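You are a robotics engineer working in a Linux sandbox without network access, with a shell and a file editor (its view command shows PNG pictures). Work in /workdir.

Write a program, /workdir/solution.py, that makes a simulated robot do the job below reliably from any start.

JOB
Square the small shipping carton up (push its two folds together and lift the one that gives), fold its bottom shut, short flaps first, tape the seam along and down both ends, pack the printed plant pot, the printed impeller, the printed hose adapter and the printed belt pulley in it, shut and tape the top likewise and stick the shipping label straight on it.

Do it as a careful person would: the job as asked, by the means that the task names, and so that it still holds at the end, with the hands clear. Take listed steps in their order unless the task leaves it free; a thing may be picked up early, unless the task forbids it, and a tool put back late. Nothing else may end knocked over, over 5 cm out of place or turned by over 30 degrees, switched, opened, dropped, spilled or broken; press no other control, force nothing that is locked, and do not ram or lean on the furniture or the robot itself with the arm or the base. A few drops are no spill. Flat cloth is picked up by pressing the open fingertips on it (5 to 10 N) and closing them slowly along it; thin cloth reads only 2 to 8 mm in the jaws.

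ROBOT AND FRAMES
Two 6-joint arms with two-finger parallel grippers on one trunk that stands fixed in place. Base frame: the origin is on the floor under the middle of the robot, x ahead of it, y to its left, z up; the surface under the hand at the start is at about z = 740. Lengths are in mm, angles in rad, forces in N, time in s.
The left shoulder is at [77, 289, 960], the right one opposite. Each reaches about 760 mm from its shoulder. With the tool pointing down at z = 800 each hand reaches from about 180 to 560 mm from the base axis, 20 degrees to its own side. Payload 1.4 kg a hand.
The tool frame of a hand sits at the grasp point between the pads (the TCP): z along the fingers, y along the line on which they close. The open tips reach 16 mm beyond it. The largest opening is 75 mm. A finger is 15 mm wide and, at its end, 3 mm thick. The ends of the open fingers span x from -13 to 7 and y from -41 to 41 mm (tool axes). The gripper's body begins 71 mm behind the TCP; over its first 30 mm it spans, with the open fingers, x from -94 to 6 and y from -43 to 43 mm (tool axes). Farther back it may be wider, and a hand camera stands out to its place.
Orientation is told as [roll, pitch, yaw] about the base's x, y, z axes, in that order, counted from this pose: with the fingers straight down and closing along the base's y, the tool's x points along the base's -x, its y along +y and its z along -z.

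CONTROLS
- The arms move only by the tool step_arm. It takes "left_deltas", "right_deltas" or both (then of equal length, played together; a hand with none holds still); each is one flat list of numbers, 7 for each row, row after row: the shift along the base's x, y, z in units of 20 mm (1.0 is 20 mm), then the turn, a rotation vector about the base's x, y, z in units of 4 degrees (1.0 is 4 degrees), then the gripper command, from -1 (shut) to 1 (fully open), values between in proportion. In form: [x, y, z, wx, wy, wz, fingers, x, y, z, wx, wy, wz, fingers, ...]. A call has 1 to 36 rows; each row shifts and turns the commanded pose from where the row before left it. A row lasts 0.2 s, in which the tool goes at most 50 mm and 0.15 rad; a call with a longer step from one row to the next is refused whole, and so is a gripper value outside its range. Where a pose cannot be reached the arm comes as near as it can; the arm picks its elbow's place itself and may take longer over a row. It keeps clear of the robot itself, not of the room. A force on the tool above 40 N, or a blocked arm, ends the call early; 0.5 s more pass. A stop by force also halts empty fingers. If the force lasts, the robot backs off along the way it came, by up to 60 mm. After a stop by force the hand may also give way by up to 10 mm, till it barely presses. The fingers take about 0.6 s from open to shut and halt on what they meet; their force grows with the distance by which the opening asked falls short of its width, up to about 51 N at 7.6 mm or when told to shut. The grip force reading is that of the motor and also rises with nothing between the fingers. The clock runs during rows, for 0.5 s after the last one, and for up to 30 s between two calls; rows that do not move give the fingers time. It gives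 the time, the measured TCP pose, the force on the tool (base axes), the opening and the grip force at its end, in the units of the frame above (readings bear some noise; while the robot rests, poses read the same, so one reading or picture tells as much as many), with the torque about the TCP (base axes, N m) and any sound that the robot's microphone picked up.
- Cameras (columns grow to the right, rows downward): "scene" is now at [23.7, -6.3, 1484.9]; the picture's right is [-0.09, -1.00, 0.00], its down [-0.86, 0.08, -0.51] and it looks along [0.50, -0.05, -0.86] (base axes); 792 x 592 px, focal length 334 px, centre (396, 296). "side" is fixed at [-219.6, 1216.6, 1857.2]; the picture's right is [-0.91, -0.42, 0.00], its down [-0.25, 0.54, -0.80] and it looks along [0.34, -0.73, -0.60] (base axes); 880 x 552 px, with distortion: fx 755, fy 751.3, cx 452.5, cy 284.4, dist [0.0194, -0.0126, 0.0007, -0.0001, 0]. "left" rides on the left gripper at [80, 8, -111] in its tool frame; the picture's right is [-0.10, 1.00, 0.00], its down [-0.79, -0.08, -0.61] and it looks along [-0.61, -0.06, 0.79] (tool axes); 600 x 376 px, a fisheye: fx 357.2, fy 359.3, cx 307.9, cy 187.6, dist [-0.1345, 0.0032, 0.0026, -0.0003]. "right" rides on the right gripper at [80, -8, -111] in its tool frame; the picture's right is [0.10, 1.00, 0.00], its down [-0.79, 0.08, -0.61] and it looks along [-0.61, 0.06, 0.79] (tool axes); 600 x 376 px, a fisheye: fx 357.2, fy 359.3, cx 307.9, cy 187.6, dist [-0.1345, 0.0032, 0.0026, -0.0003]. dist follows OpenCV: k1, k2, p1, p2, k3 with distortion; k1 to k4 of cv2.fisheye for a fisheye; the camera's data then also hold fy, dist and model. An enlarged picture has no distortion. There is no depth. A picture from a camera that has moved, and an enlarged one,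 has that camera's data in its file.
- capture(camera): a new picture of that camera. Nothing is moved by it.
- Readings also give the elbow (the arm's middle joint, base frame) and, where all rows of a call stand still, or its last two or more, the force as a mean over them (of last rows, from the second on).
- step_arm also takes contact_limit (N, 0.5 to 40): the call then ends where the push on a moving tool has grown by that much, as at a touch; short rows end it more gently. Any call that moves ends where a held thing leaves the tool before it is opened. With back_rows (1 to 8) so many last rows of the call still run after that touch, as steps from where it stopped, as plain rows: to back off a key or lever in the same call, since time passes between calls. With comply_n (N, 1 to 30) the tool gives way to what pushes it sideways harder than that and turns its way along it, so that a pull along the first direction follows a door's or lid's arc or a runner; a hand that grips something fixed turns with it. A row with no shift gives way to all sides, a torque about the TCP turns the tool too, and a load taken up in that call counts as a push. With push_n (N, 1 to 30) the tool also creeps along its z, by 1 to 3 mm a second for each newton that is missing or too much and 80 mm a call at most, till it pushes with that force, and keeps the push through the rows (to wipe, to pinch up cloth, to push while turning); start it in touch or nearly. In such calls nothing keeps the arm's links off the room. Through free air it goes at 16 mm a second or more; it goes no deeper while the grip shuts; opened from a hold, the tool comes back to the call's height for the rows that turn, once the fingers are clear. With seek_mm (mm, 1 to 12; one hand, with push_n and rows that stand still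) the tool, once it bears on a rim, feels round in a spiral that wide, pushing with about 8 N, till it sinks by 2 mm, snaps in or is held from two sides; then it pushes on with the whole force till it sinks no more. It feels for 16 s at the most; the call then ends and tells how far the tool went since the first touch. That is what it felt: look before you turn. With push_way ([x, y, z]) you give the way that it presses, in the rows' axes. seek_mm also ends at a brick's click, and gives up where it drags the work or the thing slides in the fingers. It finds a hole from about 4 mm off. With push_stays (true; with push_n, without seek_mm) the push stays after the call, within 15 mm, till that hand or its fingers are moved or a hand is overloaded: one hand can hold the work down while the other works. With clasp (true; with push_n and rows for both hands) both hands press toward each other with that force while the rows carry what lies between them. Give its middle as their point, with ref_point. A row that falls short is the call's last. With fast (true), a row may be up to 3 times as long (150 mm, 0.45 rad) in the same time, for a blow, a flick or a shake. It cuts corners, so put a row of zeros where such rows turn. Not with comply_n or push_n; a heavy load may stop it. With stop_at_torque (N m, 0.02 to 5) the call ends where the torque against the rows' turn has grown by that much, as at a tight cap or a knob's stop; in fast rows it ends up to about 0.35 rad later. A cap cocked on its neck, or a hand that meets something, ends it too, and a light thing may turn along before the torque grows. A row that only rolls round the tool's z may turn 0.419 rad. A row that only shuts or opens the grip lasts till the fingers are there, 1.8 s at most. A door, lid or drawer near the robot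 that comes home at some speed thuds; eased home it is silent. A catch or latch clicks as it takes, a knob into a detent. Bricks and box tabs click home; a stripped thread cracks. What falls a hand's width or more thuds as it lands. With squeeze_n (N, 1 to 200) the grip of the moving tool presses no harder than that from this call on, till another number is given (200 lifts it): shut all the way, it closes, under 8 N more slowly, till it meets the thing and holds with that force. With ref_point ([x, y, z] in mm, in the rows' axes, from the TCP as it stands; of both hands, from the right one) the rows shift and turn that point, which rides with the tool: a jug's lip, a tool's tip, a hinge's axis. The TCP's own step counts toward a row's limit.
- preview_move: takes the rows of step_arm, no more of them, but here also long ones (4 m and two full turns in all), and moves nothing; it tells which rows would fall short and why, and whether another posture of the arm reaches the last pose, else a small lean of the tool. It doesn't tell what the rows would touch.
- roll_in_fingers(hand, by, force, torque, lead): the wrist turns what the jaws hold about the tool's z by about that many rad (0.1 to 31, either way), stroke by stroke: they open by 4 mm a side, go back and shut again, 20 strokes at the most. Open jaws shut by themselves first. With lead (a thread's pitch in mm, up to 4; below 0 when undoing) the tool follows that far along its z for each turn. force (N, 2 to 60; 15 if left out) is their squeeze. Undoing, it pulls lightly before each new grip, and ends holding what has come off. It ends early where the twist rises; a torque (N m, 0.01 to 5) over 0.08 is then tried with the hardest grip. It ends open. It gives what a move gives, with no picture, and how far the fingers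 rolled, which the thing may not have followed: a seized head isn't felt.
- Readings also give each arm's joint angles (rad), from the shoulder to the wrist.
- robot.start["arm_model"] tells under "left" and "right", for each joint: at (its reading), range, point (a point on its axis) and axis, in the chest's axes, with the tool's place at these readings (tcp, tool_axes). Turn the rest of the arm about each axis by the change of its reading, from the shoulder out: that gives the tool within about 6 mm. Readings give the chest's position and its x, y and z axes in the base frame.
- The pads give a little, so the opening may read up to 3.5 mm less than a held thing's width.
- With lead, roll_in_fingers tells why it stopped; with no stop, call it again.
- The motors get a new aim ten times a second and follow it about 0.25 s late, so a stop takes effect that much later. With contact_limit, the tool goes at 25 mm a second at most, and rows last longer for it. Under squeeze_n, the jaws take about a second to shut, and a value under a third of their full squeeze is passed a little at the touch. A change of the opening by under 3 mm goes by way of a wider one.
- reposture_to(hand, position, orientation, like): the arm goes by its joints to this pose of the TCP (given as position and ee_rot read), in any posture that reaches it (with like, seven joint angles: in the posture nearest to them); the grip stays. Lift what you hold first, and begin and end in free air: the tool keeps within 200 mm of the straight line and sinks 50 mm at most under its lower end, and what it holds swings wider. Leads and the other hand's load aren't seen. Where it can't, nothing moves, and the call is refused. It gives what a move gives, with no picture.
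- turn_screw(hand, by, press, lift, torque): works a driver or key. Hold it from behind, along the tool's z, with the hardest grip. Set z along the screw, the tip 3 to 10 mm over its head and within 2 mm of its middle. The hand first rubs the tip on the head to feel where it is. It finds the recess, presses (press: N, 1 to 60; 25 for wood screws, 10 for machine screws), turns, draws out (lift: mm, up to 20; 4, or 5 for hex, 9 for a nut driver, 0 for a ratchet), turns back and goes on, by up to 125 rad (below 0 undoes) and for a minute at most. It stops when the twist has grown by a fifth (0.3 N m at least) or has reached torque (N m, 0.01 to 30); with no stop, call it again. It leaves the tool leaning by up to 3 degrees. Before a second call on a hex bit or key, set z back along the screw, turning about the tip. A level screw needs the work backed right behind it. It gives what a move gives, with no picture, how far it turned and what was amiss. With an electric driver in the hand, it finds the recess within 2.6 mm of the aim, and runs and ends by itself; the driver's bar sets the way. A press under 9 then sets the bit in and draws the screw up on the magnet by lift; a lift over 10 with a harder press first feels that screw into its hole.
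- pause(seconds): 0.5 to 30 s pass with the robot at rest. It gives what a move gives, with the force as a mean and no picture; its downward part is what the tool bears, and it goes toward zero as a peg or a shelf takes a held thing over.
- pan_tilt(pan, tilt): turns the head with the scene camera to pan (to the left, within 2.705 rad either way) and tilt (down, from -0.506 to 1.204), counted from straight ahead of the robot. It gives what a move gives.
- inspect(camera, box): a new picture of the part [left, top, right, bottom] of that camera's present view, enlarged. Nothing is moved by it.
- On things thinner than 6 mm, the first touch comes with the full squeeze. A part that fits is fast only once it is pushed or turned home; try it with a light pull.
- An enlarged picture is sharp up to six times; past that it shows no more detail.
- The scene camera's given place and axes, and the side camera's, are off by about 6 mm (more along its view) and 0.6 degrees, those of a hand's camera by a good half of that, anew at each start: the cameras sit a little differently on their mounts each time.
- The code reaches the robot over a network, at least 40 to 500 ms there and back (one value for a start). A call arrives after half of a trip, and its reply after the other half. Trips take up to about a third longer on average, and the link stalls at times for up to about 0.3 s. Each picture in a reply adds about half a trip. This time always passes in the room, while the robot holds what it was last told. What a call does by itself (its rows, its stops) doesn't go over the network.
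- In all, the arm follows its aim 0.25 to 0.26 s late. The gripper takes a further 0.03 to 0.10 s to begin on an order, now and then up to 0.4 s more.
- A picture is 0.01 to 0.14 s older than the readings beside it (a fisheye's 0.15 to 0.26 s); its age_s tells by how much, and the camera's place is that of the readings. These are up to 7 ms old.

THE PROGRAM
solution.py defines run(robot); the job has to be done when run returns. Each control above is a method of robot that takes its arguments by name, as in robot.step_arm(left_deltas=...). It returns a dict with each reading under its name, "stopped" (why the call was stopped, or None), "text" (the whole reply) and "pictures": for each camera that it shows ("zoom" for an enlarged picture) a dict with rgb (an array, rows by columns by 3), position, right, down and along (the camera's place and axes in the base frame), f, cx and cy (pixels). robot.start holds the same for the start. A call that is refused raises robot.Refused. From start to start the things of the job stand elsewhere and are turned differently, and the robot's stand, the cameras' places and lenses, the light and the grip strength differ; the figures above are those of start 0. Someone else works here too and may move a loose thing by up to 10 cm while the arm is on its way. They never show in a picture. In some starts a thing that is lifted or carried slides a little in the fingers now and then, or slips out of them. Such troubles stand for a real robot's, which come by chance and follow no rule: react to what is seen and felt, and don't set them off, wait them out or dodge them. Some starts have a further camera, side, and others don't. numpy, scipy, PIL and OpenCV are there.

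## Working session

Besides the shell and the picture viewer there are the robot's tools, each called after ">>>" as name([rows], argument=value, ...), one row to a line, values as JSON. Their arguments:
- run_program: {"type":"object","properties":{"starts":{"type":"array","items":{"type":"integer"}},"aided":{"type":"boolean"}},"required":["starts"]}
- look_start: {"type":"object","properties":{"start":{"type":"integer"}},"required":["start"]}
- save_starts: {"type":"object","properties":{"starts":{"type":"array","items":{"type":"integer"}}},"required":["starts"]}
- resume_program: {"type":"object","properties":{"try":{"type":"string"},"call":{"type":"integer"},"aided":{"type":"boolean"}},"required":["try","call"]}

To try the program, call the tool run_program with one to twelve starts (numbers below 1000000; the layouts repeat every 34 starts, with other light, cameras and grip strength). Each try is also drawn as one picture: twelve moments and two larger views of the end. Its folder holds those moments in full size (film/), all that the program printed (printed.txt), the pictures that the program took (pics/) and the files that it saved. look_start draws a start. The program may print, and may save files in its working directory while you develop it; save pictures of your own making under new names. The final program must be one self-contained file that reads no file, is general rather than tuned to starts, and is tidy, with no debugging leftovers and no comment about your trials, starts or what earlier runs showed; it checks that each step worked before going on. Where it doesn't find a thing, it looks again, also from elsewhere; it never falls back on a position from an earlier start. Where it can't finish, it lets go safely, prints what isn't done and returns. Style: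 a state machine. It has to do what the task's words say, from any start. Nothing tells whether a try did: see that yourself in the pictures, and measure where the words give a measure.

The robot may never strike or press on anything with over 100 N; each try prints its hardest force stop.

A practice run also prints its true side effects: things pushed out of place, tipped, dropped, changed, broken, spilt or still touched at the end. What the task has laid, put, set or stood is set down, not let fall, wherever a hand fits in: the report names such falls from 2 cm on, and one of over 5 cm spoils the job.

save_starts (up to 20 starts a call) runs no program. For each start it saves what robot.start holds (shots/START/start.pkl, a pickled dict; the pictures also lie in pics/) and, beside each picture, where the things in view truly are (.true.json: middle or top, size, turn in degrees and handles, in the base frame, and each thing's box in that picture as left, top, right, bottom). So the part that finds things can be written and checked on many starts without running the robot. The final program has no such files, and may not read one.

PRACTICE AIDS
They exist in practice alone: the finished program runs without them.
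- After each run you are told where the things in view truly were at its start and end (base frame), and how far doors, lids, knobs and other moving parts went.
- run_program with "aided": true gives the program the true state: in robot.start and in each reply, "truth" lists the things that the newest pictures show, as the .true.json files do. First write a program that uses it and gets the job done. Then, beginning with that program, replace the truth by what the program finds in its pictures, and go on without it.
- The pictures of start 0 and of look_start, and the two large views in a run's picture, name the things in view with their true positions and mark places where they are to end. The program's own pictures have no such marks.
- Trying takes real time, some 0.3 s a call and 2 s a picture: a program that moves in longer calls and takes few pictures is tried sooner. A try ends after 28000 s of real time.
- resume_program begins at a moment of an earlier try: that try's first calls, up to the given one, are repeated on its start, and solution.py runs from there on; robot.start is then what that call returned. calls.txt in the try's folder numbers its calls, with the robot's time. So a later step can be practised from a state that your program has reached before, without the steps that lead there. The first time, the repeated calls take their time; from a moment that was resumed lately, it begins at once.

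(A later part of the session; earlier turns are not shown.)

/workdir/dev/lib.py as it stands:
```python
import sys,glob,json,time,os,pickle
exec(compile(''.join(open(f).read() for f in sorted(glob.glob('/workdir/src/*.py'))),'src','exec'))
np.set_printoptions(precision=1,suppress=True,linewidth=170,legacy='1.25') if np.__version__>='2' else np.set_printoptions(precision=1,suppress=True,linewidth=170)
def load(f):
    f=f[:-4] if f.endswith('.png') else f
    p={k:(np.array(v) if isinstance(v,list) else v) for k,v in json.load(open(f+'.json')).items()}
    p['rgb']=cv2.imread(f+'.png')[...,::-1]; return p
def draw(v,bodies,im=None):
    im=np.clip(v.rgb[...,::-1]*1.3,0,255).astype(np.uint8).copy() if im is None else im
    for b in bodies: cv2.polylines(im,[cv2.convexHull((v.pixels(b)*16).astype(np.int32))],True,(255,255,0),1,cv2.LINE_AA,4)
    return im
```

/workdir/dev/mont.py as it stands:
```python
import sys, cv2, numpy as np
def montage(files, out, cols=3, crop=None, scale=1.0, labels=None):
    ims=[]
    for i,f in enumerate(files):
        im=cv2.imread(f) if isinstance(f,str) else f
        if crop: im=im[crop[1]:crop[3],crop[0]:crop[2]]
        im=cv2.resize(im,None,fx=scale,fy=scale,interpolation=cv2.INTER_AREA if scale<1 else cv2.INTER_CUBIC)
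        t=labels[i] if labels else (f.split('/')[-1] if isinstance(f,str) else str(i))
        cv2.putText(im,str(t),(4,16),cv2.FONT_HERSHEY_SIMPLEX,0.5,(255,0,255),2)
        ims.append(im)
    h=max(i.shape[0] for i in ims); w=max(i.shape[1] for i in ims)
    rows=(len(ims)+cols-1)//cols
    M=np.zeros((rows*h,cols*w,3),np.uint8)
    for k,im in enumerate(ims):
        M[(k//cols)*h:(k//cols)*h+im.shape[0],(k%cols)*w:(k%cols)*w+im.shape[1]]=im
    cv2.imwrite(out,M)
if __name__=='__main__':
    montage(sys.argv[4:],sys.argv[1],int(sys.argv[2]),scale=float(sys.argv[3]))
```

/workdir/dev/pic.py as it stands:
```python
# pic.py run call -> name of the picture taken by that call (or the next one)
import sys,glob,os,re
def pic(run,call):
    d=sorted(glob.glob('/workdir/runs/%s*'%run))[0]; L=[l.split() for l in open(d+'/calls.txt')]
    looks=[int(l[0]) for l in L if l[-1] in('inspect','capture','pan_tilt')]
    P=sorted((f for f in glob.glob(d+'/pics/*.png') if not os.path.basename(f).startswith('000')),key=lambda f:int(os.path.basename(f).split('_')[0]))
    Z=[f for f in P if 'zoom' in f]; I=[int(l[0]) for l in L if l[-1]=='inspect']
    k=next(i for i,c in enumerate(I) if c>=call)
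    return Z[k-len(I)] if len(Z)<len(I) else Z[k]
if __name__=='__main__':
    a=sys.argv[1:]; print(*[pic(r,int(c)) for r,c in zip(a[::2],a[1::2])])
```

```bash
cd /workdir && sed -n 138,181p runs/122_start47/log.txt | cut -c1-200; echo; sed -n 357,400p runs/122_start40/log.txt | cut -c1-200; sed -n 96,108p runs/122_start40/log.txt | cut -c1-220; ls runs/122_start47/film runs/122_start47/pics | head -80
```

```text
== stand_up call 145
   > fit_carton #146 445,-57,90 [] q0.90 | C 468,-60,742 y-91.0 t0 in 423,-59,819 bb=0 bt=0 bw=88 rb=0 rw=91
   > find_posture #146 lying
   > fit_carton #147 469,-59,89 [91.3] q0.96 | C 468,-60,742 y-91.0 t0 in 423,-59,819 bb=0 bt=0 bw=88 rb=0 rw=91
   > fit_carton #147 470,-60,89 [91.4] q0.97 | C 468,-60,742 y-91.0 t0 in 423,-59,819 bb=0 bt=0 bw=88 rb=0 rw=91
   > fit_carton #147 470,-60,89 [91.7] q0.97 | C 468,-60,742 y-91.0 t0 in 423,-59,819 bb=0 bt=0 bw=88 rb=0 rw=91
#148 272s clasp:472 tra |l 473,81,858 e2,3,2 F1,0,2 w61.7 |r 468,-197,859 e0,-1,3 F0,0,2 w62.2
   > fit_carton #149 469,-59,89 [] q0.97 | C 468,-60,742 y-91.0 t0 in 423,-59,819 bb=0 bt=0 bw=88 lb=0 lt=0 lw=91 rb=0 rt=0 rw=91
#150 273s clasp:474 cla |l 472,76,845 e1,0,14 F-8,3,12 w61.3 |r 467,-197,833 e-1,-2,2 F-2,2,3 w62.2
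#151 275s clasp:476 cla |l 477,61,847 e6,7,16 F-7,11,9 w61.5 |r 461,-164,833 e-7,9,2 F0,-2,1 w62.2
#152 282s carry_cart:494 car |l 423,137,894 e1,5,-5 F-3,6,-1 w61.7 |r 419,-93,895 e-3,0,-4 F6,-9,-2 w62.2
#153 284s carry_cart:495 car |l 425,138,860 e3,6,-2 F-2,5,1 w61.7 |r 420,-91,871 e-2,1,9 F-6,-6,4 w62.4
   > fit_carton #154 418,13,80 [90.6] q0.94 | C 339,25,877 y-97.0 t90 in 414,10,921 bb=0 bt=1 bw=85 lb=0 lt=0 lw=94 rb=0 rt=0 rw=94
#155 286s unclasp:501 unc |l 419,157,879 e-3,1,-5 F-4,-1,-1 w61.7 |r 421,-116,885 e-1,0,-4 F-2,2,-5 w62.2
#156 293s unclasp:502 tra |l 393,301,1219 e-1,1,-1 F1,0,1 w61.7 |r 394,-300,1216 e0,0,-4 F1,0,-3 w62.2
== stand_up call 156
   > fit_carton #157 441,11,82 [] q0.91 | C 338,24,874 y-96.0 t90 in 414,13,918 bb=0 bw=87 fb=0 lb=0 lt=0 lw=92 rb=0 rw=92
   > find_posture #157 open
   > fit_carton #158 416,13,82 [93.] q0.94 | C 338,24,874 y-96.0 t90 in 414,13,918 bb=0 bw=87 fb=0 lb=0 lt=0 lw=92 rb=0 rw=92
   > fit_carton #158 416,13,82 [92.7] q0.94 | C 338,24,874 y-96.0 t90 in 414,13,918 bb=0 bw=87 fb=0 lb=0 lt=0 lw=92 rb=0 rw=92
== crease_short_flaps call 158
   > fit_carton #159 416,12,82 [ 7.7 -2.9] q0.93 | C 338,24,874 y-96.0 t90 in 414,13,918 bb=0 bw=87 fb=0 lb=0 lt=0 lw=92 rb=0 rw=92
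#160 298s crease_sho:565 tra |l 438,164,962 e1,3,-1 F-6,0,-3 w0.0 |r 395,-137,962 e0,-1,-1 F0,-1,0 w0.0
   > fit_carton #161 416,13,82 [] q0.93 | C 338,24,874 y-96.0 t90 in 414,13,918 bb=0 bw=87 fb=0 lb=0 lt=0 lw=92 rb=0 rt=0 rw=92
#162 301s crease_sho:568 cre |l 435,144,960 e1,4,-3 F4,0,2 w0.0 |r 397,-101,909 e-3,0,0 F3,0,2 w0.0
#163 303s crease_sho:571 cre |l 424,101,948 e-2,12,-4 F1,4,1 w0.0
#164 305s crease_sho:571 cre |l 428,90,917 e4,20,11 F-5,8,5 w0.0
#165 308s crease_sho:576 cre |l 435,162,961 e-2,2,-2 F-6,0,-2 w0.0 |r 395,-123,906 e-2,0,-3 F1,0,0 w0.0
#166 310s crease_sho:568 cre |l 432,128,906 e1,2,-3 F4,0,0 w0.0 |r 394,-118,959 e-4,-2,-4 F-2,-1,-1 w0.0
#167 312s crease_sho:571 cre |r 401,-66,948 e-4,-2,-5 F-3,-2,-2 w0.0
#168 314s crease_sho:571 cre |r 414,-49,925 e6,-4,19 F-1,-2,10 w0.0
#169 317s crease_sho:576 cre |l 435,152,908 e0,4,-1 F-3,-1,-1 w0.0 |r 394,-134,961 e-1,1,-2 F-4,1,-2 w0.0
== fold_short_flaps call 169
#170 319s fold_short:583 fol |l 432,126,964 e0,4,-6 F-1,0,-2 w0.0 |r 400,-99,969 e-1,-2,0 F-8,-2,-5 w0.0
#171 324s fold_short:584 fol |l 436,103,918 e8,2,52 F-7,4,18 w0.0 |r 421,-71,911 e17,6,45 F-2,-1,17 w0.0
##  fold_short_flaps: the short flaps did not go down
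== recover call 171
#173 330s draw_back:122 dra |l 438,104,1037 e3,-1,-2 F-3,2,-4 w0.0
#174 334s draw_back:122 dra |r 416,-72,1037 e-3,1,-2 F-3,-2,-3 w0.0
#175 337s let_go:103 tra |l 391,300,1219 e-3,0,-1 F0,-2,3 w0.0
   > resync left -3,0,-1 -> -1,0,-1 time_s: 338.7 left_position: [377.7, 300.1, 1223.2] left_ee_
#177 342s let_go:103 tra |r 392,-297,1216 e-2,3,-4 F1,0,3 w0.0
   > resync right -2,3,-4 -> 0,1,-2 time_s: 343.0 left_position: [377.6, 300.0, 1223.4] left_ee_
#179 344s let_go:109 tra |l 393,300,1219 e-1,0,-1 F0,0,0 w0.0 |r 394,-301,1220 e0,-1,0 F0,1,-2 w0.0

== check_tape call 316
   > fit_carton #317 426,-138,141 [] q0.97 | C 373,-195,866 y-40.0 t90 in 422,-136,911 bb=90 bw=92 fb=90 lb=102 lw=87 rb=103 rw=87
   > view #318 C 373,-195,866 y-40.0 t90 in 422,-136,911 bb=90 bw=92 fb=90 lb=102 lw=87 rb=103 rw=87
   > taped_share #318 1.00
   > taped_share #318 1.00
== turn_over call 318
   > fit_carton #319 432,-138,143 [] q0.95 | C 373,-195,866 y-40.0 t90 in 422,-136,911 bb=90 bw=92 fb=90 lb=102 lw=87 rb=103 rw=87
   > find_posture #319 upside down
   > fit_carton #320 425,-137,141 [] q0.96 | C 373,-195,866 y-40.0 t90 in 422,-136,911 bb=90 bw=92 fb=90 lb=102 lw=87 rb=103 rw=87
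#321 661s slide:359 tra |l 353,-81,959 e-4,1,3 F-1,2,-1 w0.0 |r 493,-200,958 e0,-7,2 F-1,-2,-1 w0.0
   > fit_carton #322 426,-138,141 [] q0.97 | C 373,-195,866 y-40.0 t90 in 422,-136,911 bb=90 bw=92 fb=90 lb=102 lt=1 lw=87 rb=103 rt=0 rw=87
#323 664s slide:361 tou |l 357,-87,930 e0,-6,17 F3,-3,6 w0.0 |r 495,-199,920 e2,-6,7 F1,-1,3 w0.0
#324 665s slide:361 tou |l 358,-87,930 e1,-6,17 F1,-2,4 w0.0 |r 498,-198,920 e5,-5,13 F2,0,6 w0.0
#325 671s slide:367 sli |l 407,46,927 e-9,-2,-3 F5,-8,5 w0.0 |r 415,-129,920 e-1,-1,0 F3,0,4 w0.0
#326 673s slide:369 sli |l 410,46,958 e-6,-2,-3 F-2,1,-2 w0.0 |r 417,-134,959 e1,-6,-2 F-2,0,-2 w0.0
#327 676s slide:370 tra |l 391,300,1220 e-3,0,0 F1,-2,-1 w0.0 |r 396,-305,1220 e2,-5,0 F0,2,0 w0.0
== turn_over call 327
   > fit_carton #328 411,-48,97 [] q0.95 | C 329,-58,866 y-82.0 t90 in 405,-47,911 bb=90 fb=90 lb=102 lw=87 rb=103 rw=87
   > find_posture #328 upside down
   > fit_carton #329 404,-48,98 [] q0.96 | C 329,-58,866 y-82.0 t90 in 405,-47,911 bb=90 fb=90 lb=102 lw=87 rb=103 rw=87
#330 682s clasp:472 tra |l 373,90,888 e-3,2,2 F2,0,1 w61.9 |r 411,-189,890 e4,-5,4 F0,0,1 w61.4
   > fit_carton #331 403,-48,98 [] q0.96 | C 329,-58,866 y-82.0 t90 in 405,-47,911 bb=90 bw=92 fb=90 lb=102 lt=1 lw=87 rb=103 rt=0 rw=87
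#332 683s clasp:474 cla |l 372,87,862 e-4,1,1 F-1,1,3 w61.9 |r 408,-188,864 e2,-5,3 F-2,0,4 w61.4
#333 685s clasp:476 cla |l 370,63,865 e-6,-1,4 F1,4,-1 w61.9 |r 405,-165,866 e-2,-5,5 F-1,-6,1 w61.5
#334 691s carry_cart:494 car |l 400,70,864 e-10,-5,3 F-10,3,2 w62.0 |r 416,-160,864 e6,-5,3 F5,-4,-3 w61.6
#335 693s carry_cart:495 car |l 401,70,836 e-9,-5,12 F-6,3,5 w62.1 |r 418,-159,838 e8,-4,14 F-1,-3,3 w61.5
#336 695s unclasp:501 unc |l 404,97,851 e-6,-2,-2 F-1,0,-1 w61.9 |r 412,-183,857 e2,-4,1 F-1,1,-1 w61.4
#337 701s unclasp:502 tra |l 390,298,1220 e-4,-2,0 F1,-3,0 w61.9 |r 397,-306,1221 e3,-6,1 F0,-1,2 w61.4
== turn_over call 337
   > fit_carton #338 374,-40,91 [] q0.96 | C 416,-38,895 y-89.0 t180 in 461,-38,819 ft=0 rt=0 rw=87
   > find_posture #338 lying
   > fit_carton #339 417,-38,91 [] q0.97 | C 416,-38,895 y-89.0 t180 in 461,-38,819 ft=0 rt=0 rw=87
   > fit_carton #339 417,-38,91 [] q0.97 | C 416,-38,895 y-89.0 t180 in 461,-38,819 ft=0 rt=0 rw=87
#340 706s clasp:472 tra |l 397,100,856 e-2,1,1 F1,3,5 w61.9 |r 406,-180,860 e4,-5,5 F1,1,1 w61.4
   > fit_carton #341 417,-38,91 [] q0.97 | C 416,-38,895 y-89.0 t180 in 461,-38,819 bb=90 fb=90 ft=0 lb=101 lt=1 lw=87 rb=102 rt=0 rw=87
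#342 708s clasp:474 cla |l 395,97,832 e-4,0,2 F1,-1,-2 w61.9 |r 403,-178,834 e1,-5,4 F-2,-1,4 w61.4
#343 709s clasp:476 cla |l 393,75,835 e-6,0,5 F0,6,-2 w62.0 |r 399,-155,835 e-3,-4,5 F0,-6,1 w61.5
#344 716s carry_cart:494 car |l 423,70,852 e-6,-4,8 F-2,6,0 w61.9 |r 438,-157,861 e9,-3,17 F2,-6,2 w61.4
#345 718s carry_cart:495 car |l 429,70,831 e0,-5,24 F-2,4,3 w61.8 |r 442,-158,834 e13,-3,27 F0,-4,5 w61.4
#346 720s unclasp:501 unc |l 422,97,847 e-7,-2,-2 F1,-1,-2 w61.9 |r 430,-183,851 e1,-4,0 F0,1,-1 w61.4
#347 726s unclasp:502 tra |l 388,299,1221 e-6,-1,1 F1,0,2 w61.9 |r 397,-306,1221 e3,-6,1 F-1,-2,-4 w61.4
== turn_over call 347
   > fit_carton #348 439,-36,92 [] q0.93 | C 481,-37,895 y-90.0 t180 in 525,-37,819 ft=0 rt=0 rw=87
   > find_posture #348 lying
== square call 97
#98 160s square:417 tra |l 311,73,786 e0,-1,1 F1,0,1 w0.0 |r 510,71,789 e4,-3,4 F-10,-6,1 w0.0
   > fit_carton #99 413,92,89 [] q0.96 | C 418,91,742 y-92.0 t0 in 373,93,818 bb=0 bt=-1 bw=178 fb=0 ft=0 lb=0 lt=0 lw=2 rt=0
#100 163s pin:397 tou |l 315,72,760 e5,-2,8 F-2,3,6 w0.0 |r 509,74,766 e3,0,6 F0,-1,1 w0.0
#101 164s pin:397 tou |l 319,70,759 e9,-4,13 F-2,3,9 w0.0 |r 508,74,759 e2,-1,5 F1,-1,2 w0.0
#102 165s pin:397 tou |l 319,70,759 e9,-4,13 F-2,2,9 w0.0 |r 509,75,757 e3,0,9 F-2,-3,3 w0.0
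#103 166s pin:397 tou |l 319,70,759 e9,-4,14 F-3,0,8 w0.0 |r 510,75,757 e4,1,12 F0,-1,3 w0.0
#104 168s pin:399 pin |r 509,74,755 e3,0,-2 F1,1,4 w0.0
   ! left hand out of reach, approached as far as the arm can: row 7 (row 7: the arm would meet the robot's body; short by 6.0 mm and 0.0 rad)
#105 170s pin:401 pin |l 277,76,768 e0,0,0 F1,-1,-2 w0.0
##  square: the move ended early: a pose was out of reach
== recover call 105
   ! left hand out of reach, approached as far as the arm can: row 1 (row 1: the arm would meet the robot's body; short by 9.0 mm and 0.0 rad)
runs/122_start47/film:
00_0s.png
01_28s.png
02_50s.png
03_68s.png
04_91s.png
05_111s.png
06_137s.png
07_176s.png
08_206s.png
09_258s.png
10_324s.png
11_392s.png

runs/122_start47/pics:
000_left.json
000_left.png
000_right.json
000_right.png
000_scene.json
000_scene.png
000_side.json
000_side.png
003_scene.json
003_scene.png
005_scene.json
005_scene.png
006_scene.json
006_scene.png
007_zoom.json
007_zoom.png
008_zoom.json
008_zoom.png
012_zoom.json
012_zoom.png
015_zoom.json
015_zoom.png
025_zoom.json
025_zoom.png
039_scene.json
039_scene.png
046_zoom.json
046_zoom.png
056_zoom.json
056_zoom.png
070_scene.json
070_scene.png
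076_zoom.json
076_zoom.png
079_zoom.json
079_zoom.png
090_zoom.json
090_zoom.png
103_scene.json
103_scene.png
106_scene.json
106_scene.png
107_zoom.json
107_zoom.png
110_zoom.json
110_zoom.png
120_zoom.json
120_zoom.png
135_scene.json
135_scene.png
137_zoom.json
137_zoom.png
144_scene.json
144_scene.png
147_zoom.json
147_zoom.png
173_zoom.json
173_zoom.png
174_zoom.json
174_zoom.png
177_zoom.json
177_zoom.png
182_zoom.json
182_zoom.png
186_zoom.json
```

View /workdir/runs/122_start47/film.png

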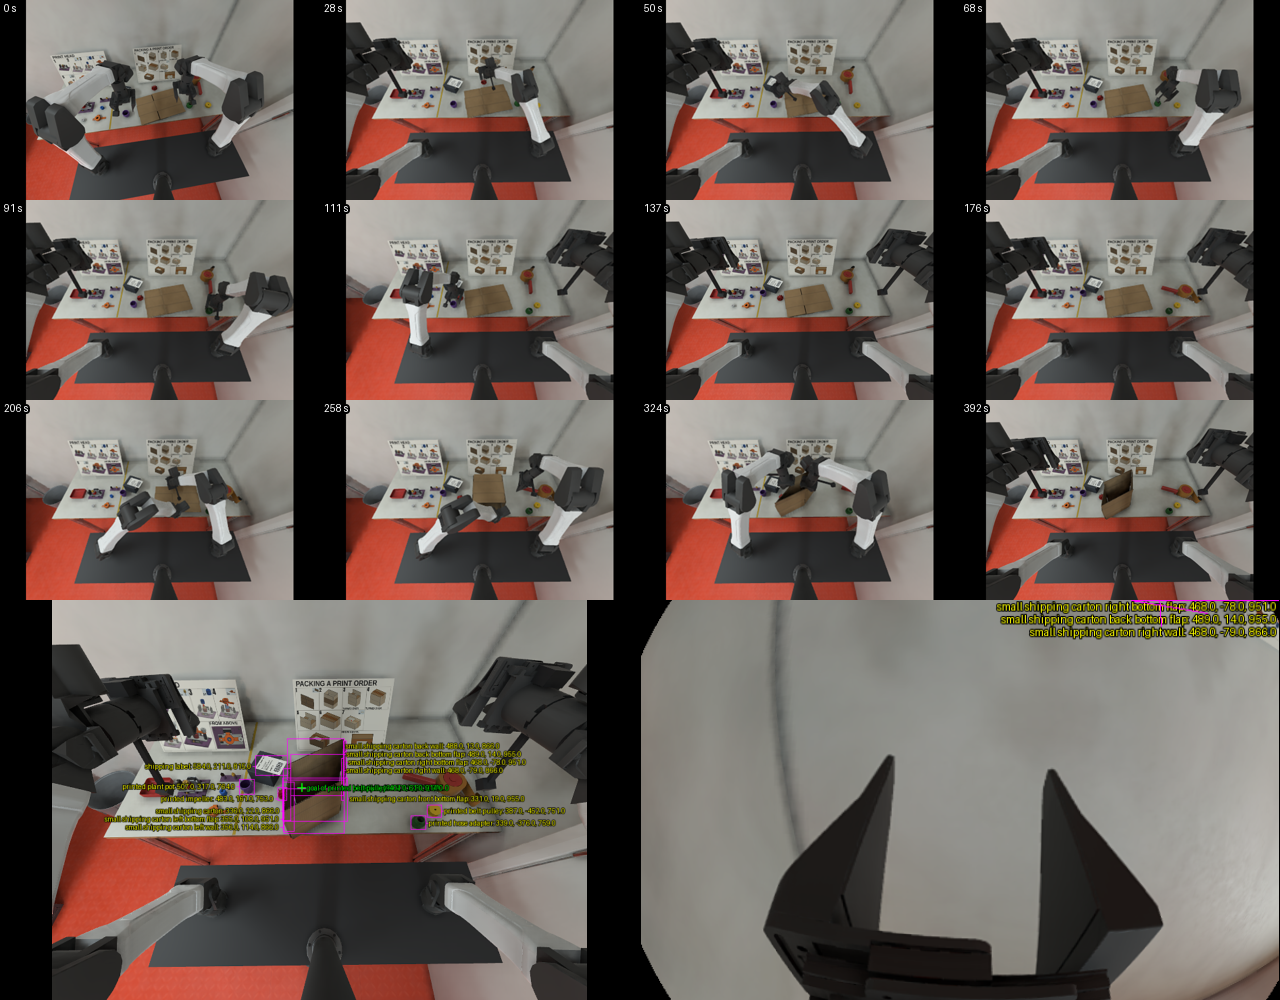

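```bash
cd /workdir && sed -n 7,104p runs/122_start47/log.txt | cut -c1-170 | grep -v 'fit_carton' | head -90; python3 dev/top.py 122_start47
```

```text
plan 462,-70,90 408,20,90 446,-80,139 518,-507,-107 bench 297,342,0 board 728,-100,1 mount [-3.4 -4.7 -0.9 -0.2 -0.3  0.9]
== make_room call 8
#9 28s reach_roun:247 tra |r 645,-31,809 e0,-2,0 F-4,-2,1 w75.0
   > refine_part #11 impeller 651,-28,0 from 634,-34,0 | 641,-32,753 y-125.0 t0
#12 30s reach_roun:251 tra |r 663,-23,810 e1,0,1 F-11,-5,1 w75.0
   > refine_part #14 impeller 652,-29,0 from 651,-28,0 | 641,-32,753 y-125.0 t0
#15 33s reach_roun:260 rea |r 663,-25,769 e1,-1,3 F-8,-3,2 w75.0
#16 34s reach_roun:261 tou |r 662,-24,761 e1,0,5 F-2,0,1 w75.0
#17 35s reach_roun:261 tou |r 661,-24,753 e0,-1,3 F3,2,-1 w75.0
#18 36s reach_roun:261 tou |r 663,-24,748 e2,-1,5 F-2,-1,2 w75.0
#19 37s reach_roun:261 tou |r 663,-23,747 e2,1,10 F-2,-2,3 w75.0
#20 38s reach_roun:262 rea |r 663,-23,748 e2,1,-2 F4,2,-2 w75.0
   > refine_part #22 impeller 649,-26,0 from 652,-29,0 | 641,-32,753 y-125.0 t0
#23 41s reach_roun:270 rea |r 662,-21,748 e2,0,-1 F2,1,-1 w75.0
#24 42s reach_roun:271 set |r 661,-21,748 e4,0,-1 F5,2,-1 w75.0
#25 44s pick:286 fin |r 660,-22,747 e2,0,-1 F4,3,-1 w51.7
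#26 45s pick:287 pic |r 657,-24,809 e-2,-2,-9 F-4,-2,-3 w51.7
#27 49s stand_part:236 tra |r 481,191,801 e-4,-2,-2 F-4,-4,1 w51.7
#28 51s set_down:297 set |r 483,193,763 e-2,0,2 F-3,-4,1 w51.7
#29 52s set_down:298 tou |r 484,197,750 e0,5,7 F-1,-2,3 w51.7
#30 53s set_down:298 tou |r 487,198,750 e2,6,13 F-5,-5,6 w51.7
#31 54s set_down:299 set |r 486,196,752 e2,3,0 F9,8,-3 w51.7
#32 55s set_down:302 fin |r 485,195,751 e1,3,0 F2,3,1 w63.6
   > parts [('plan', '398,216,764', 0), ('impe', '472,175,753', 0), ('hose', '408,-299,759', 0), ('belt', '387,-452,751', 0)] C 438,21,742 y-80.0 t0 in 394,13,818 fb=0 ft
#34 57s stand_part:239 sta |r 482,192,810 e-2,-1,-8 F-3,-2,-2 w63.6
#35 62s set_aside:230 tra |r 395,-300,1222 e2,0,2 F1,2,2 w63.6
#36 66s reach_roun:247 tra |r 412,-299,815 e2,2,3 F0,0,2 w74.8
   > refine_part #38 hose adapter 406,-302,0 from 408,-300,0 | 408,-299,759 y-51.0 t0
#39 69s reach_roun:260 rea |r 407,-303,768 e0,1,2 F1,1,2 w74.8
#40 71s reach_roun:261 tou |r 409,-303,758 e2,1,2 F0,0,1 w74.8
#41 72s reach_roun:261 tou |r 408,-303,752 e1,1,3 F3,0,1 w74.8
#42 73s reach_roun:261 tou |r 408,-302,744 e1,2,2 F-4,0,2 w74.8
#43 74s reach_roun:261 tou |r 407,-303,741 e1,1,7 F-2,0,4 w74.8
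#44 75s reach_roun:261 tou |r 407,-303,740 e1,1,10 F-2,1,6 w74.8
#45 75s reach_roun:262 rea |r 402,-302,746 e-5,2,-5 F1,0,-3 w74.8
   > refine_part #47 hose adapter 406,-299,0 from 406,-302,0 | 408,-299,759 y-51.0 t0
#48 78s reach_roun:270 rea |r 406,-301,746 e-2,0,-2 F-1,-2,1 w74.8
#49 78s reach_roun:271 set |r 408,-301,748 e-1,0,-2 F0,0,0 w74.8
#50 80s pick:286 fin |r 410,-301,749 e0,0,-2 F-1,0,2 w49.4
#51 82s pick:287 pic |r 408,-300,816 e0,0,-2 F-1,-1,-2 w49.4
#52 84s stand_part:236 tra |r 343,-377,805 e1,2,-1 F2,1,2 w49.4
#53 85s set_down:297 set |r 342,-379,764 e1,0,0 F0,0,1 w49.4
#54 87s set_down:298 tou |r 342,-379,749 e1,0,3 F-1,0,3 w49.4
#55 88s set_down:298 tou |r 342,-379,749 e1,0,9 F-2,1,10 w49.4
#56 89s set_down:299 set |r 342,-379,749 e1,0,0 F0,-1,-2 w49.4
#57 90s set_down:302 fin |r 342,-378,749 e0,0,-1 F1,-1,0 w61.3
   > parts [('plan', '398,216,764', 0), ('impe', '472,175,753', 0), ('hose', '339,-376,759', 0), ('belt', '387,-452,751', 0)] C 438,21,742 y-80.0 t0 in 394,13,818 bb=0 bt
#59 92s stand_part:239 sta |r 339,-379,816 e-2,0,-5 F-1,0,-2 w61.3
#60 95s set_aside:230 tra |r 394,-300,1217 e0,0,-3 F3,0,4 w61.3
#61 99s reach_roun:247 tra |l 405,220,831 e3,0,3 F1,-1,1 w74.8
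   > refine_part #63 plant pot 413,201,0 from 399,220,0 | 398,216,764 y60.0 t0
#64 101s reach_roun:251 tra |l 414,201,830 e-1,1,2 F-5,2,-1 w74.8
   > refine_part #66 plant pot 412,201,0 from 413,201,0 | 398,216,764 y60.0 t0
#67 105s reach_roun:260 rea |l 417,199,768 e2,-1,2 F0,0,2 w74.8
#68 106s reach_roun:261 tou |l 417,199,759 e1,-1,3 F-2,1,2 w74.8
#69 107s reach_roun:261 tou |l 416,199,752 e1,-1,3 F0,0,0 w74.8
#70 108s reach_roun:261 tou |l 416,199,746 e1,-1,3 F0,0,0 w74.8
#71 109s reach_roun:261 tou |l 416,198,743 e1,-1,7 F5,1,3 w74.8
#72 110s reach_roun:261 tou |l 416,200,742 e1,0,10 F2,-1,4 w74.8
#73 111s reach_roun:262 rea |l 413,200,766 e-2,1,-2 F-2,0,-3 w74.8
   > refine_part #75 plant pot 404,205,0 from 412,201,0 | 398,216,764 y60.0 t0
#76 113s reach_roun:270 rea |l 404,203,764 e-2,-1,-3 F4,-2,-1 w74.8
#77 114s reach_roun:271 set |l 403,204,764 e-4,-1,-5 F0,0,-1 w74.8
#78 116s pick:286 fin |l 406,205,767 e-1,-1,-2 F-1,1,0 w49.8
#79 118s pick:287 pic |l 402,205,833 e-4,0,-4 F-1,1,-4 w49.8
#80 125s stand_part:236 tra |l 507,325,824 e0,0,2 F10,1,-1 w49.6
#81 127s set_down:297 set |l 507,325,783 e0,0,3 F-1,0,1 w49.6
#82 128s set_down:298 tou |l 509,325,774 e3,1,12 F1,1,5 w49.6
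#83 129s set_down:298 tou |l 510,325,774 e3,1,16 F2,0,7 w49.6
#84 130s set_down:299 set |l 508,326,776 e1,1,1 F-10,-1,1 w49.6
#85 131s set_down:302 fin |l 507,325,776 e0,1,1 F-3,0,0 w61.5
   > parts [('plan', '507,317,764', 0), ('impe', '472,175,753', 0), ('hose', '339,-376,759', 0), ('belt', '387,-452,751', 0)] C 438,21,742 y-80.0 t0 in 394,13,818 ft=0 lt
#87 133s stand_part:239 sta |l 506,324,835 e-1,0,-2 F-2,0,-2 w61.5
#88 137s set_aside:230 tra |l 394,301,1221 e0,1,1 F2,2,3 w61.5
== fetch_gun call 88
   > find_gun #89 645,-434,-11 | None
   > find_gun #90 646,-435,-11 | None
#91 142s reach_roun:247 tra |r 570,-435,819 e0,2,3 F-7,2,0 w60.5
   > refine_gun #93 645,-432,-7 from 646,-435,-11 | 645,-433,769 y-11.0 t0
#94 145s reach_roun:260 rea |r 572,-437,771 e1,0,5 F-3,2,1 w60.5
#95 146s reach_roun:261 tou |r 572,-437,760 e2,0,4 F-1,0,1 w60.5
#96 147s reach_roun:261 tou |r 571,-436,754 e1,1,4 F-8,2,2 w60.5
#97 148s reach_roun:261 tou |r 571,-437,748 e1,0,4 F1,0,1 w60.5
#98 149s reach_roun:261 tou |r 570,-436,742 e0,1,5 F-9,3,4 w60.5
#99 150s reach_roun:261 tou |r 570,-437,742 e0,0,10 F-2,2,4 w60.3
#100 151s reach_roun:262 rea |r 566,-434,745 e-4,3,-9 F6,-2,-3 w60.5
   > refine_gun #102 648,-429,-7 from 645,-432,-7 | 645,-433,769 y-11.0 t0
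#103 153s reach_roun:270 rea |r 572,-434,750 e-1,2,-3 F-5,3,0 w60.5
#104 154s reach_roun:271 set |r 575,-436,755 e0,2,0 F-2,0,0 w60.5
#105 155s take_gun:329 fin |r 574,-438,755 e0,0,0 F1,0,1 w21.8
```

View /workdir/view/a.png

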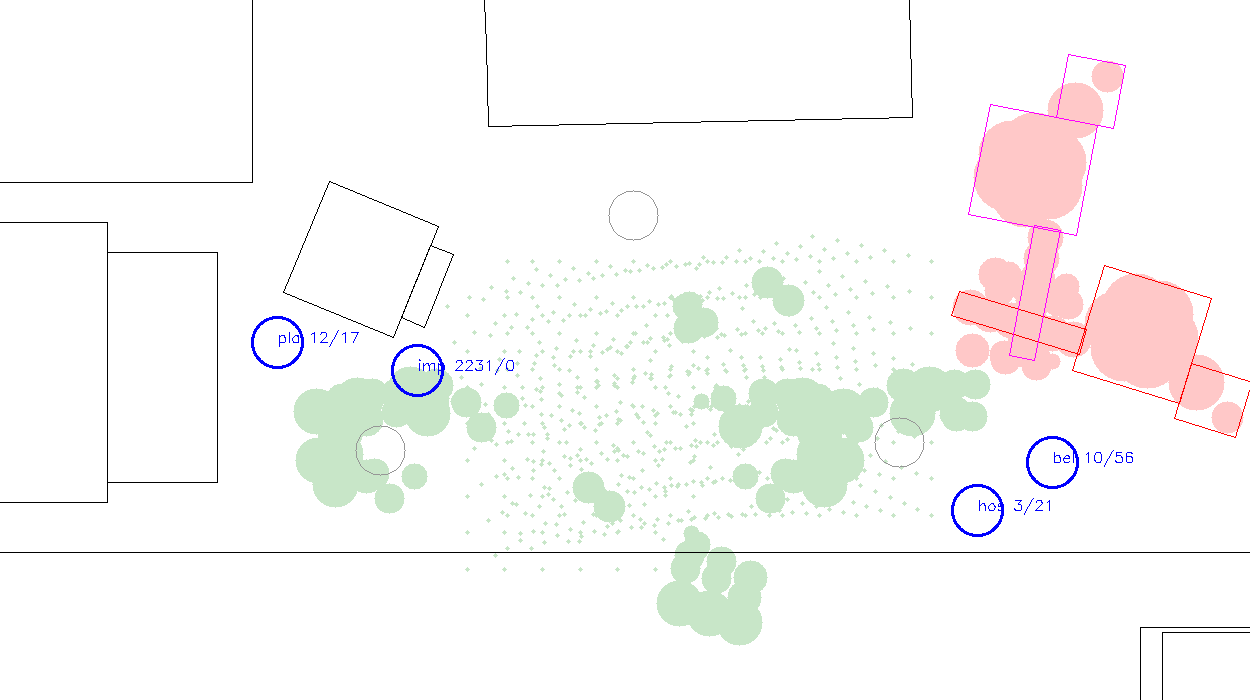

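```bash
cd /workdir && cat src/40_poses.py
```

```text
# ---------------------------------------------------------------- the poses of each manoeuvre

SQUARE_ON, ASLANT = 90.0, 139.0           # the seam's heading for two-handed work, and for taping
SPREAD = 12                               # how far the short top flaps stand out for packing


def outward(hand, point):
    """The level direction from a shoulder to a point."""
    return unit(level(point - (60, 300 * SIDE[hand], 0)))


def from_above(hand, point, least_tilt):
    """The shut fingertips at a point, with the tool leaning away from its shoulder, the more the farther off that is."""
    way, tilt = outward(hand, point), (norm(level(point - (60, 300 * SIDE[hand], 0))) - 330) / 6
    return fingertip(point, axes(leaning(way, float(np.clip(tilt, least_tilt, 46))), -way), SHUT)


def drag_aim(hand, flat, height):
    return from_above(hand, flat.at(70 if hand == "left" else -190, 0, height), 5)


def pin_aim(flat, across, height):
    """The left fingertips, which slip in between the near flaps and hold the lower one down."""
    way = heading(flat.yaw - 107)
    return fingertip(flat.at(-20, across, height), axes(leaning(way, 33), cross(Z, way)), SHUT)


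def hold_aim(flat, height):
    """The right fingertips on the far flaps, opposite the left ones."""
    return from_above("right", flat.at(-15, 88, height), 30)


def fold_aim(flat, angle, radius=150, height=3):
    """The right fingertips on the fold that gives, with the end wall raised to an angle."""
    lean = .3 + .25 * float(np.clip((angle - 60) / 40, 0, 1))
    tool = axes(.1 * flat.across + lean * flat.along - (1.02 - .4 * lean) * Z, -flat.across)
    return fingertip(flat.at(-112 - radius * cos(angle), -30, height + radius * sin(angle)), tool, SHUT)


# A quarter turn about the seam's direction, near side up. From the middle of the walls, as the carton is before: how far it
# reaches down and away from the robot, and where the fingertips go (away, up). They are open, and so turn it with them.
Quarter = namedtuple("Quarter", "below beyond axle")
STAND_UP = Quarter(FLANK, TUBE, (0, 14))
LAY_DOWN = Quarter(TUBE, FLANK, (-12, -6))
SET_UPRIGHT = Quarter(FLANK, WALL / 2 + 3, (-17, 13))

# The ways in which the carton with the taped bottom can be: the box that it fills, and the turn that it needs next.
Posture = namedtuple("Posture", "low high quarter")
POSTURES = {"upside down": Posture((-END, -FLANK, 0), (END, FLANK, UPSIDE_DOWN), LAY_DOWN),
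            "lying": Posture((-END, -WALL / 2 - 4, 0), (END, TUBE, 2 * FLANK), SET_UPRIGHT),
            "backwards": Posture((-END, -TUBE, 0), (END, WALL / 2 + 4, 2 * FLANK), STAND_UP),
            "open": Posture((-END, -FLANK, 0), (END, FLANK, UPRIGHT + FLAP), None)}


def by_end_wall(hand, carton):
    """The spot at which a carton that stood square on would have its end wall, on a hand's side, in the same place."""
    return carton.turned(SQUARE_ON - carton.yaw, carton.at(SIDE[hand] * END))


def clasp_aim(hand, carton, quarter, share, lift=0, gap=0, force=0):
    """The fingertips on an end wall, part of the way through a quarter turn."""
    inward, turn = -SIDE[hand] * carton.along, rot(carton.along, 90 * share)
    tool = axes(cos(58) * leaning(carton.across, 65 - 90 * share) + sin(58) * inward, inward)
    height = quarter.beyond * sin(90 * share) + quarter.below * cos(90 * share) + lift
    point = carton.at(SIDE[hand] * (END + gap), 0, height) + turn @ (quarter.axle[0] * carton.across + quarter.axle[1] * Z)
    return fingertip(point, tool, 62).pushing(force * inward)


def slide_aim(hand, carton, height):
    """The shut fingertips on the squared carton's upper side, to slide it about."""
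    return from_above(hand, carton.at(SIDE[hand] * 88, 0, height), 32)


def short_flap_aim(hand, carton, top, angle, gap=0, force=0, radius=50):
    out = SIDE[hand] * carton.along
    up_the_flap, off_the_flap = cos(angle) * Z - sin(angle) * out, cos(angle) * out + sin(angle) * Z
    point = carton.at(SIDE[hand] * 108.5, 0, top - 8) + radius * up_the_flap + (6 + gap) * off_the_flap
    tilt = float(np.interp(angle, (0, 75, 115, 165), (50, 25, 25, 8)))
    return fingertip(point, axes(leaning(-out, tilt), out), SHUT).pushing(-force * off_the_flap)


def brace_aim(hand, carton, top, gap=0):
    """The fingertips on an end wall, just under its flap."""
    return short_flap_aim(hand, carton, top, 0, gap, 0, -4)


def spread_aim(hand, carton, long, angle, gap=0, force=0, radius=55):
    """The shut fingertips inside a long or a short top flap, which is folded out by an angle."""
    side = SIDE[hand] * carton.along
    out, hinge = (SIDE[hand] * carton.across, 74.5) if long else (side, 108.5)
    way, tilt = (unit(.4 * carton.across - side), 40) if long else (carton.across, 12)
    up_the_flap, onto_the_flap = cos(angle) * Z + sin(angle) * out, cos(angle) * out - sin(angle) * Z
    point = carton.at(0, 0, UPRIGHT - 7) + hinge * out + radius * up_the_flap - (6 + gap) * onto_the_flap + 8 * long * side
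    return fingertip(point, axes(leaning(way, tilt), -way), SHUT).pushing(force * onto_the_flap)


def pinch_aim(carton, top, angle=0, lift=0, down=0, opening=None):
    """The left fingers round the end of the far long flap, which is folded in by an angle."""
    t, n = carton.along, carton.across
    up_the_flap = cos(angle) * Z - sin(angle) * n
    tool = axes(-sin(62) * t - cos(62) * up_the_flap, cos(62) * t - sin(62) * up_the_flap)
    aim = Aim(carton.at(80, 74.5, top - 4 + lift) + 50 * up_the_flap, tool, (), opening)
    return aim.pushing(-down * Z, carton.at(30))


def near_flap_aim(carton, top, angle, gap=0, force=0):
    n = carton.across
    up_the_flap, off_the_flap = cos(angle) * Z + sin(angle) * n, sin(angle) * Z - cos(angle) * n
    point = carton.at(-35, -74.5, top - 4) + np.interp(angle, (0, 20, 40, 90), (56, 58, 64, 58)) * up_the_flap + (4 + gap) * off_the_flap
    return fingertip(point, axes(leaning(n, 55 - angle / 3) + .25 * carton.along, -n), SHUT).pushing(-force * off_the_flap)


def straddle_aim(carton, top, angle=90, gap=0, force=0):
    """The left fingertips, one over each long flap; the far flap is folded in by an angle."""
    n = carton.across
    up_the_flap, off_the_flap = cos(angle) * Z - sin(angle) * n, sin(angle) * Z + cos(angle) * n
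    point = carton.at(70, 74.5, top - 4) + 46 * up_the_flap + (5 + gap) * off_the_flap
    return fingertip(point - 31 * n, axes(leaning(-carton.along, 27), -Z), 60).pushing(-force * off_the_flap, point)


def steady_aim(carton, top, skew=53):
    """The left fingertips on the top near the seam, clear of the tape gun. More skew makes the arm stiffer, but lowers its elbow."""
    way = heading(carton.yaw + 180 - skew)
    return fingertip(carton.at(np.interp(skew, (29, 53), (48, 60)), 20, top), axes(leaning(way, 40), -way) @ rot(Z, -8), SHUT)


# A grip on the tape gun's handle: the tool's pose in the gun's frame. The gun is fetched by a plain one and
# works by the reversed one, with the hand's camera towards the roll.
PLAIN_GRIPS = {tilt: Aim(vec(-80, -17, -4), axes(leaning(X, tilt), -X)) for tilt in (0, 12, 24, 36)}
REVERSED_GRIP = Aim(vec(-42, -17, -4), axes(leaning(X, 10), X))


def gun_grip_aim(gun, grip, lift=0, opening=None):
    return Aim(gun.put(grip.position + (GUN_HALF + lift) * Z), gun.axes @ grip.axes, (), opening)


def gun_burden(grip):
    spheres = np.column_stack([(GUN_SPHERES[:, :3] - grip.position) @ grip.axes, GUN_SPHERES[:, 3]])
    return Burden(spheres, 5.0, (vec(25, -5, -3) - grip.position) @ grip.axes)


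def roller_aim(carton, grip, along, height, pitch, force=np.zeros(3), across=0):
    """The hand's pose that puts the roller's axis square across the seam; at pitch 0 the gun points straight down."""
    t = carton.along
    x, y = leaning(-t, pitch), -leaning(t, 90 - pitch)
    gun = np.column_stack([x, y, cross(x, y)])
    point = carton.at(along, across, height)
    return Aim(point + gun @ (grip.position - ROLLER), gun @ grip.axes).pushing(force, point)


def part_aim(part, spot, way, tilt, height=0, opening=None):
    """The fingers round a part, the tool leaning along a way with its camera trailing."""
    return Aim(spot.at(0, 0, height + part.grip + TIP * cos(tilt)), axes(leaning(way, tilt), -way), (), opening)


def part_burden(part, tilt):
    radius, height = part_size(part)
    down = vec(sin(tilt), 0, cos(tilt))
    return Burden(np.r_[down * (part.grip + TIP * cos(tilt) - height / 2), radius + 3][None], 0, np.zeros(3))


TILTS = (8, 20, 35, 47)                   # at more than the last, the hand's camera would meet the table

# Where each part goes in the carton, how far the tool leans so that the hand fits in, where the hand enters, and at
# what height it moves aside. The places are a little too far out: the hand then nudges the carton, and so is at its wall.
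Slot = namedtuple("Slot", "along across tilt entry height")
SLOTS = {IMPELLER: Slot(-84, 24, 40, -60, 26), PULLEY: Slot(84, -24, 40, 61, 26),
         ADAPTER: Slot(33, 25, 16, 25, 42), POT: Slot(-20, -25, 15, -17, 52)}
FLOOR = 7.0


def slot_aim(part, carton, along, across, height):
    """The hand with a part, so high over the carton's floor. High up it leans more, which lengthens its reach."""
    tilt = max(SLOTS[part].tilt, np.interp(height, (52, 75, 120, 200), (15, 21, 30, 42)))
    return part_aim(part, Spot(*carton.at(along, across)[:2], 0), -SIDE[part.hand] * carton.along, tilt, FLOOR + height)


def label_goal(carton):
    return Spot(*carton.at(0, -18)[:2], carton.yaw)


def label_aim(label, height, skew, tilt, depth=13, opening=None):
    """The left fingers above and below the label's free end, at an angle to its length; the label dips by the tilt."""
    way = heading(label.yaw + 180 + skew)
    tool = rot(label.across, tilt) @ axes(way, cross(Z, way))
    return fingertip(label.at(LABEL_LENGTH / 2, 0, height) + depth * way, tool, opening)


def feeder_aim(label, skew, tilt):
    """The shut fingertips 18 mm over the feeder's top, turned as for taking the label."""
    return label_aim(label, LABEL_HEIGHT + 18, skew, tilt, 0, SHUT).shifted(-38 * label.along)


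def label_burden(skew):
    return Burden(np.r_[rot(Y, -skew) @ vec(0, 0, 45), 50][None], 0, np.zeros(3))


def smoothing_aim(label, along, height, force=0):
    """The right fingertips on the label's middle line."""
    way = heading(label.yaw - 50)
    return fingertip(label.at(along, 0, height), axes(leaning(way, 35), -way), SHUT).pushing(-force * Z)
```

```bash
cd /workdir && ls runs/122_start40/film; python3 dev/mont.py view/a.png 2 1 $(python3 dev/pic.py 122_start40 338) $(python3 dev/pic.py 122_start40 341) $(python3 dev/pic.py 122_start40 348) $(python3 dev/pic.py 122_start40 331); cp view/a.png view/b.png; python3 dev/top.py 122_start35; for r in 34 36 49 50 51 56 60 61 62; do grep -A9 'find_posture.*lying' runs/122_start$r/log.txt | grep 'carry_cart:494' | tail -1 | cut -c1-150; done
```

```text
00_0s.png
01_50s.png
02_83s.png
03_124s.png
04_165s.png
05_235s.png
06_320s.png
07_476s.png
08_555s.png
09_691s.png
10_816s.png
11_946s.png
#230 529s carry_cart:494 car |l 431,84,841 e-6,-1,-3 F-8,4,1 w62.1 |r 440,-148,845 e3,-4,1 F-4,-4,0 w61.9
#254 554s carry_cart:494 car |l 433,82,844 e-4,-1,0 F-4,4,1 w61.8 |r 436,-143,847 e-1,-1,3 F-8,-1,2 w62.1
#275 645s carry_cart:494 car |l 431,79,839 e2,0,-5 F-5,4,0 w62.7 |r 431,-137,850 e2,2,6 F-10,-4,4 w61.8
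#292 581s carry_cart:494 car |l 431,82,853 e2,-4,9 F-4,4,3 w62.2 |r 430,-149,846 e1,-3,2 F-4,-3,0 w61.8
#143 280s carry_cart:494 car |l 422,113,899 e0,2,0 F-5,5,-1 w61.9 |r 419,-111,897 e-3,1,-2 F-5,-4,-1 w62.2
#327 776s carry_cart:494 car |l 455,103,840 e4,1,-4 F0,5,2 w62.3 |r 447,-124,842 e-4,-2,-2 F-8,-5,1 w62.2
#262 549s carry_cart:494 car |l 453,102,844 e2,1,0 F-6,4,1 w61.4 |r 446,-121,840 e-5,0,-4 F-5,-5,1 w61.8
#264 550s carry_cart:494 car |l 455,102,844 e4,0,0 F-3,5,1 w61.9 |r 451,-123,844 e0,-1,0 F8,-9,-3 w61.8
#238 567s carry_cart:494 car |l 436,85,845 e-1,-1,1 F-8,3,4 w61.7 |r 438,-147,849 e1,-1,5 F-5,-5,2 w61.7
```

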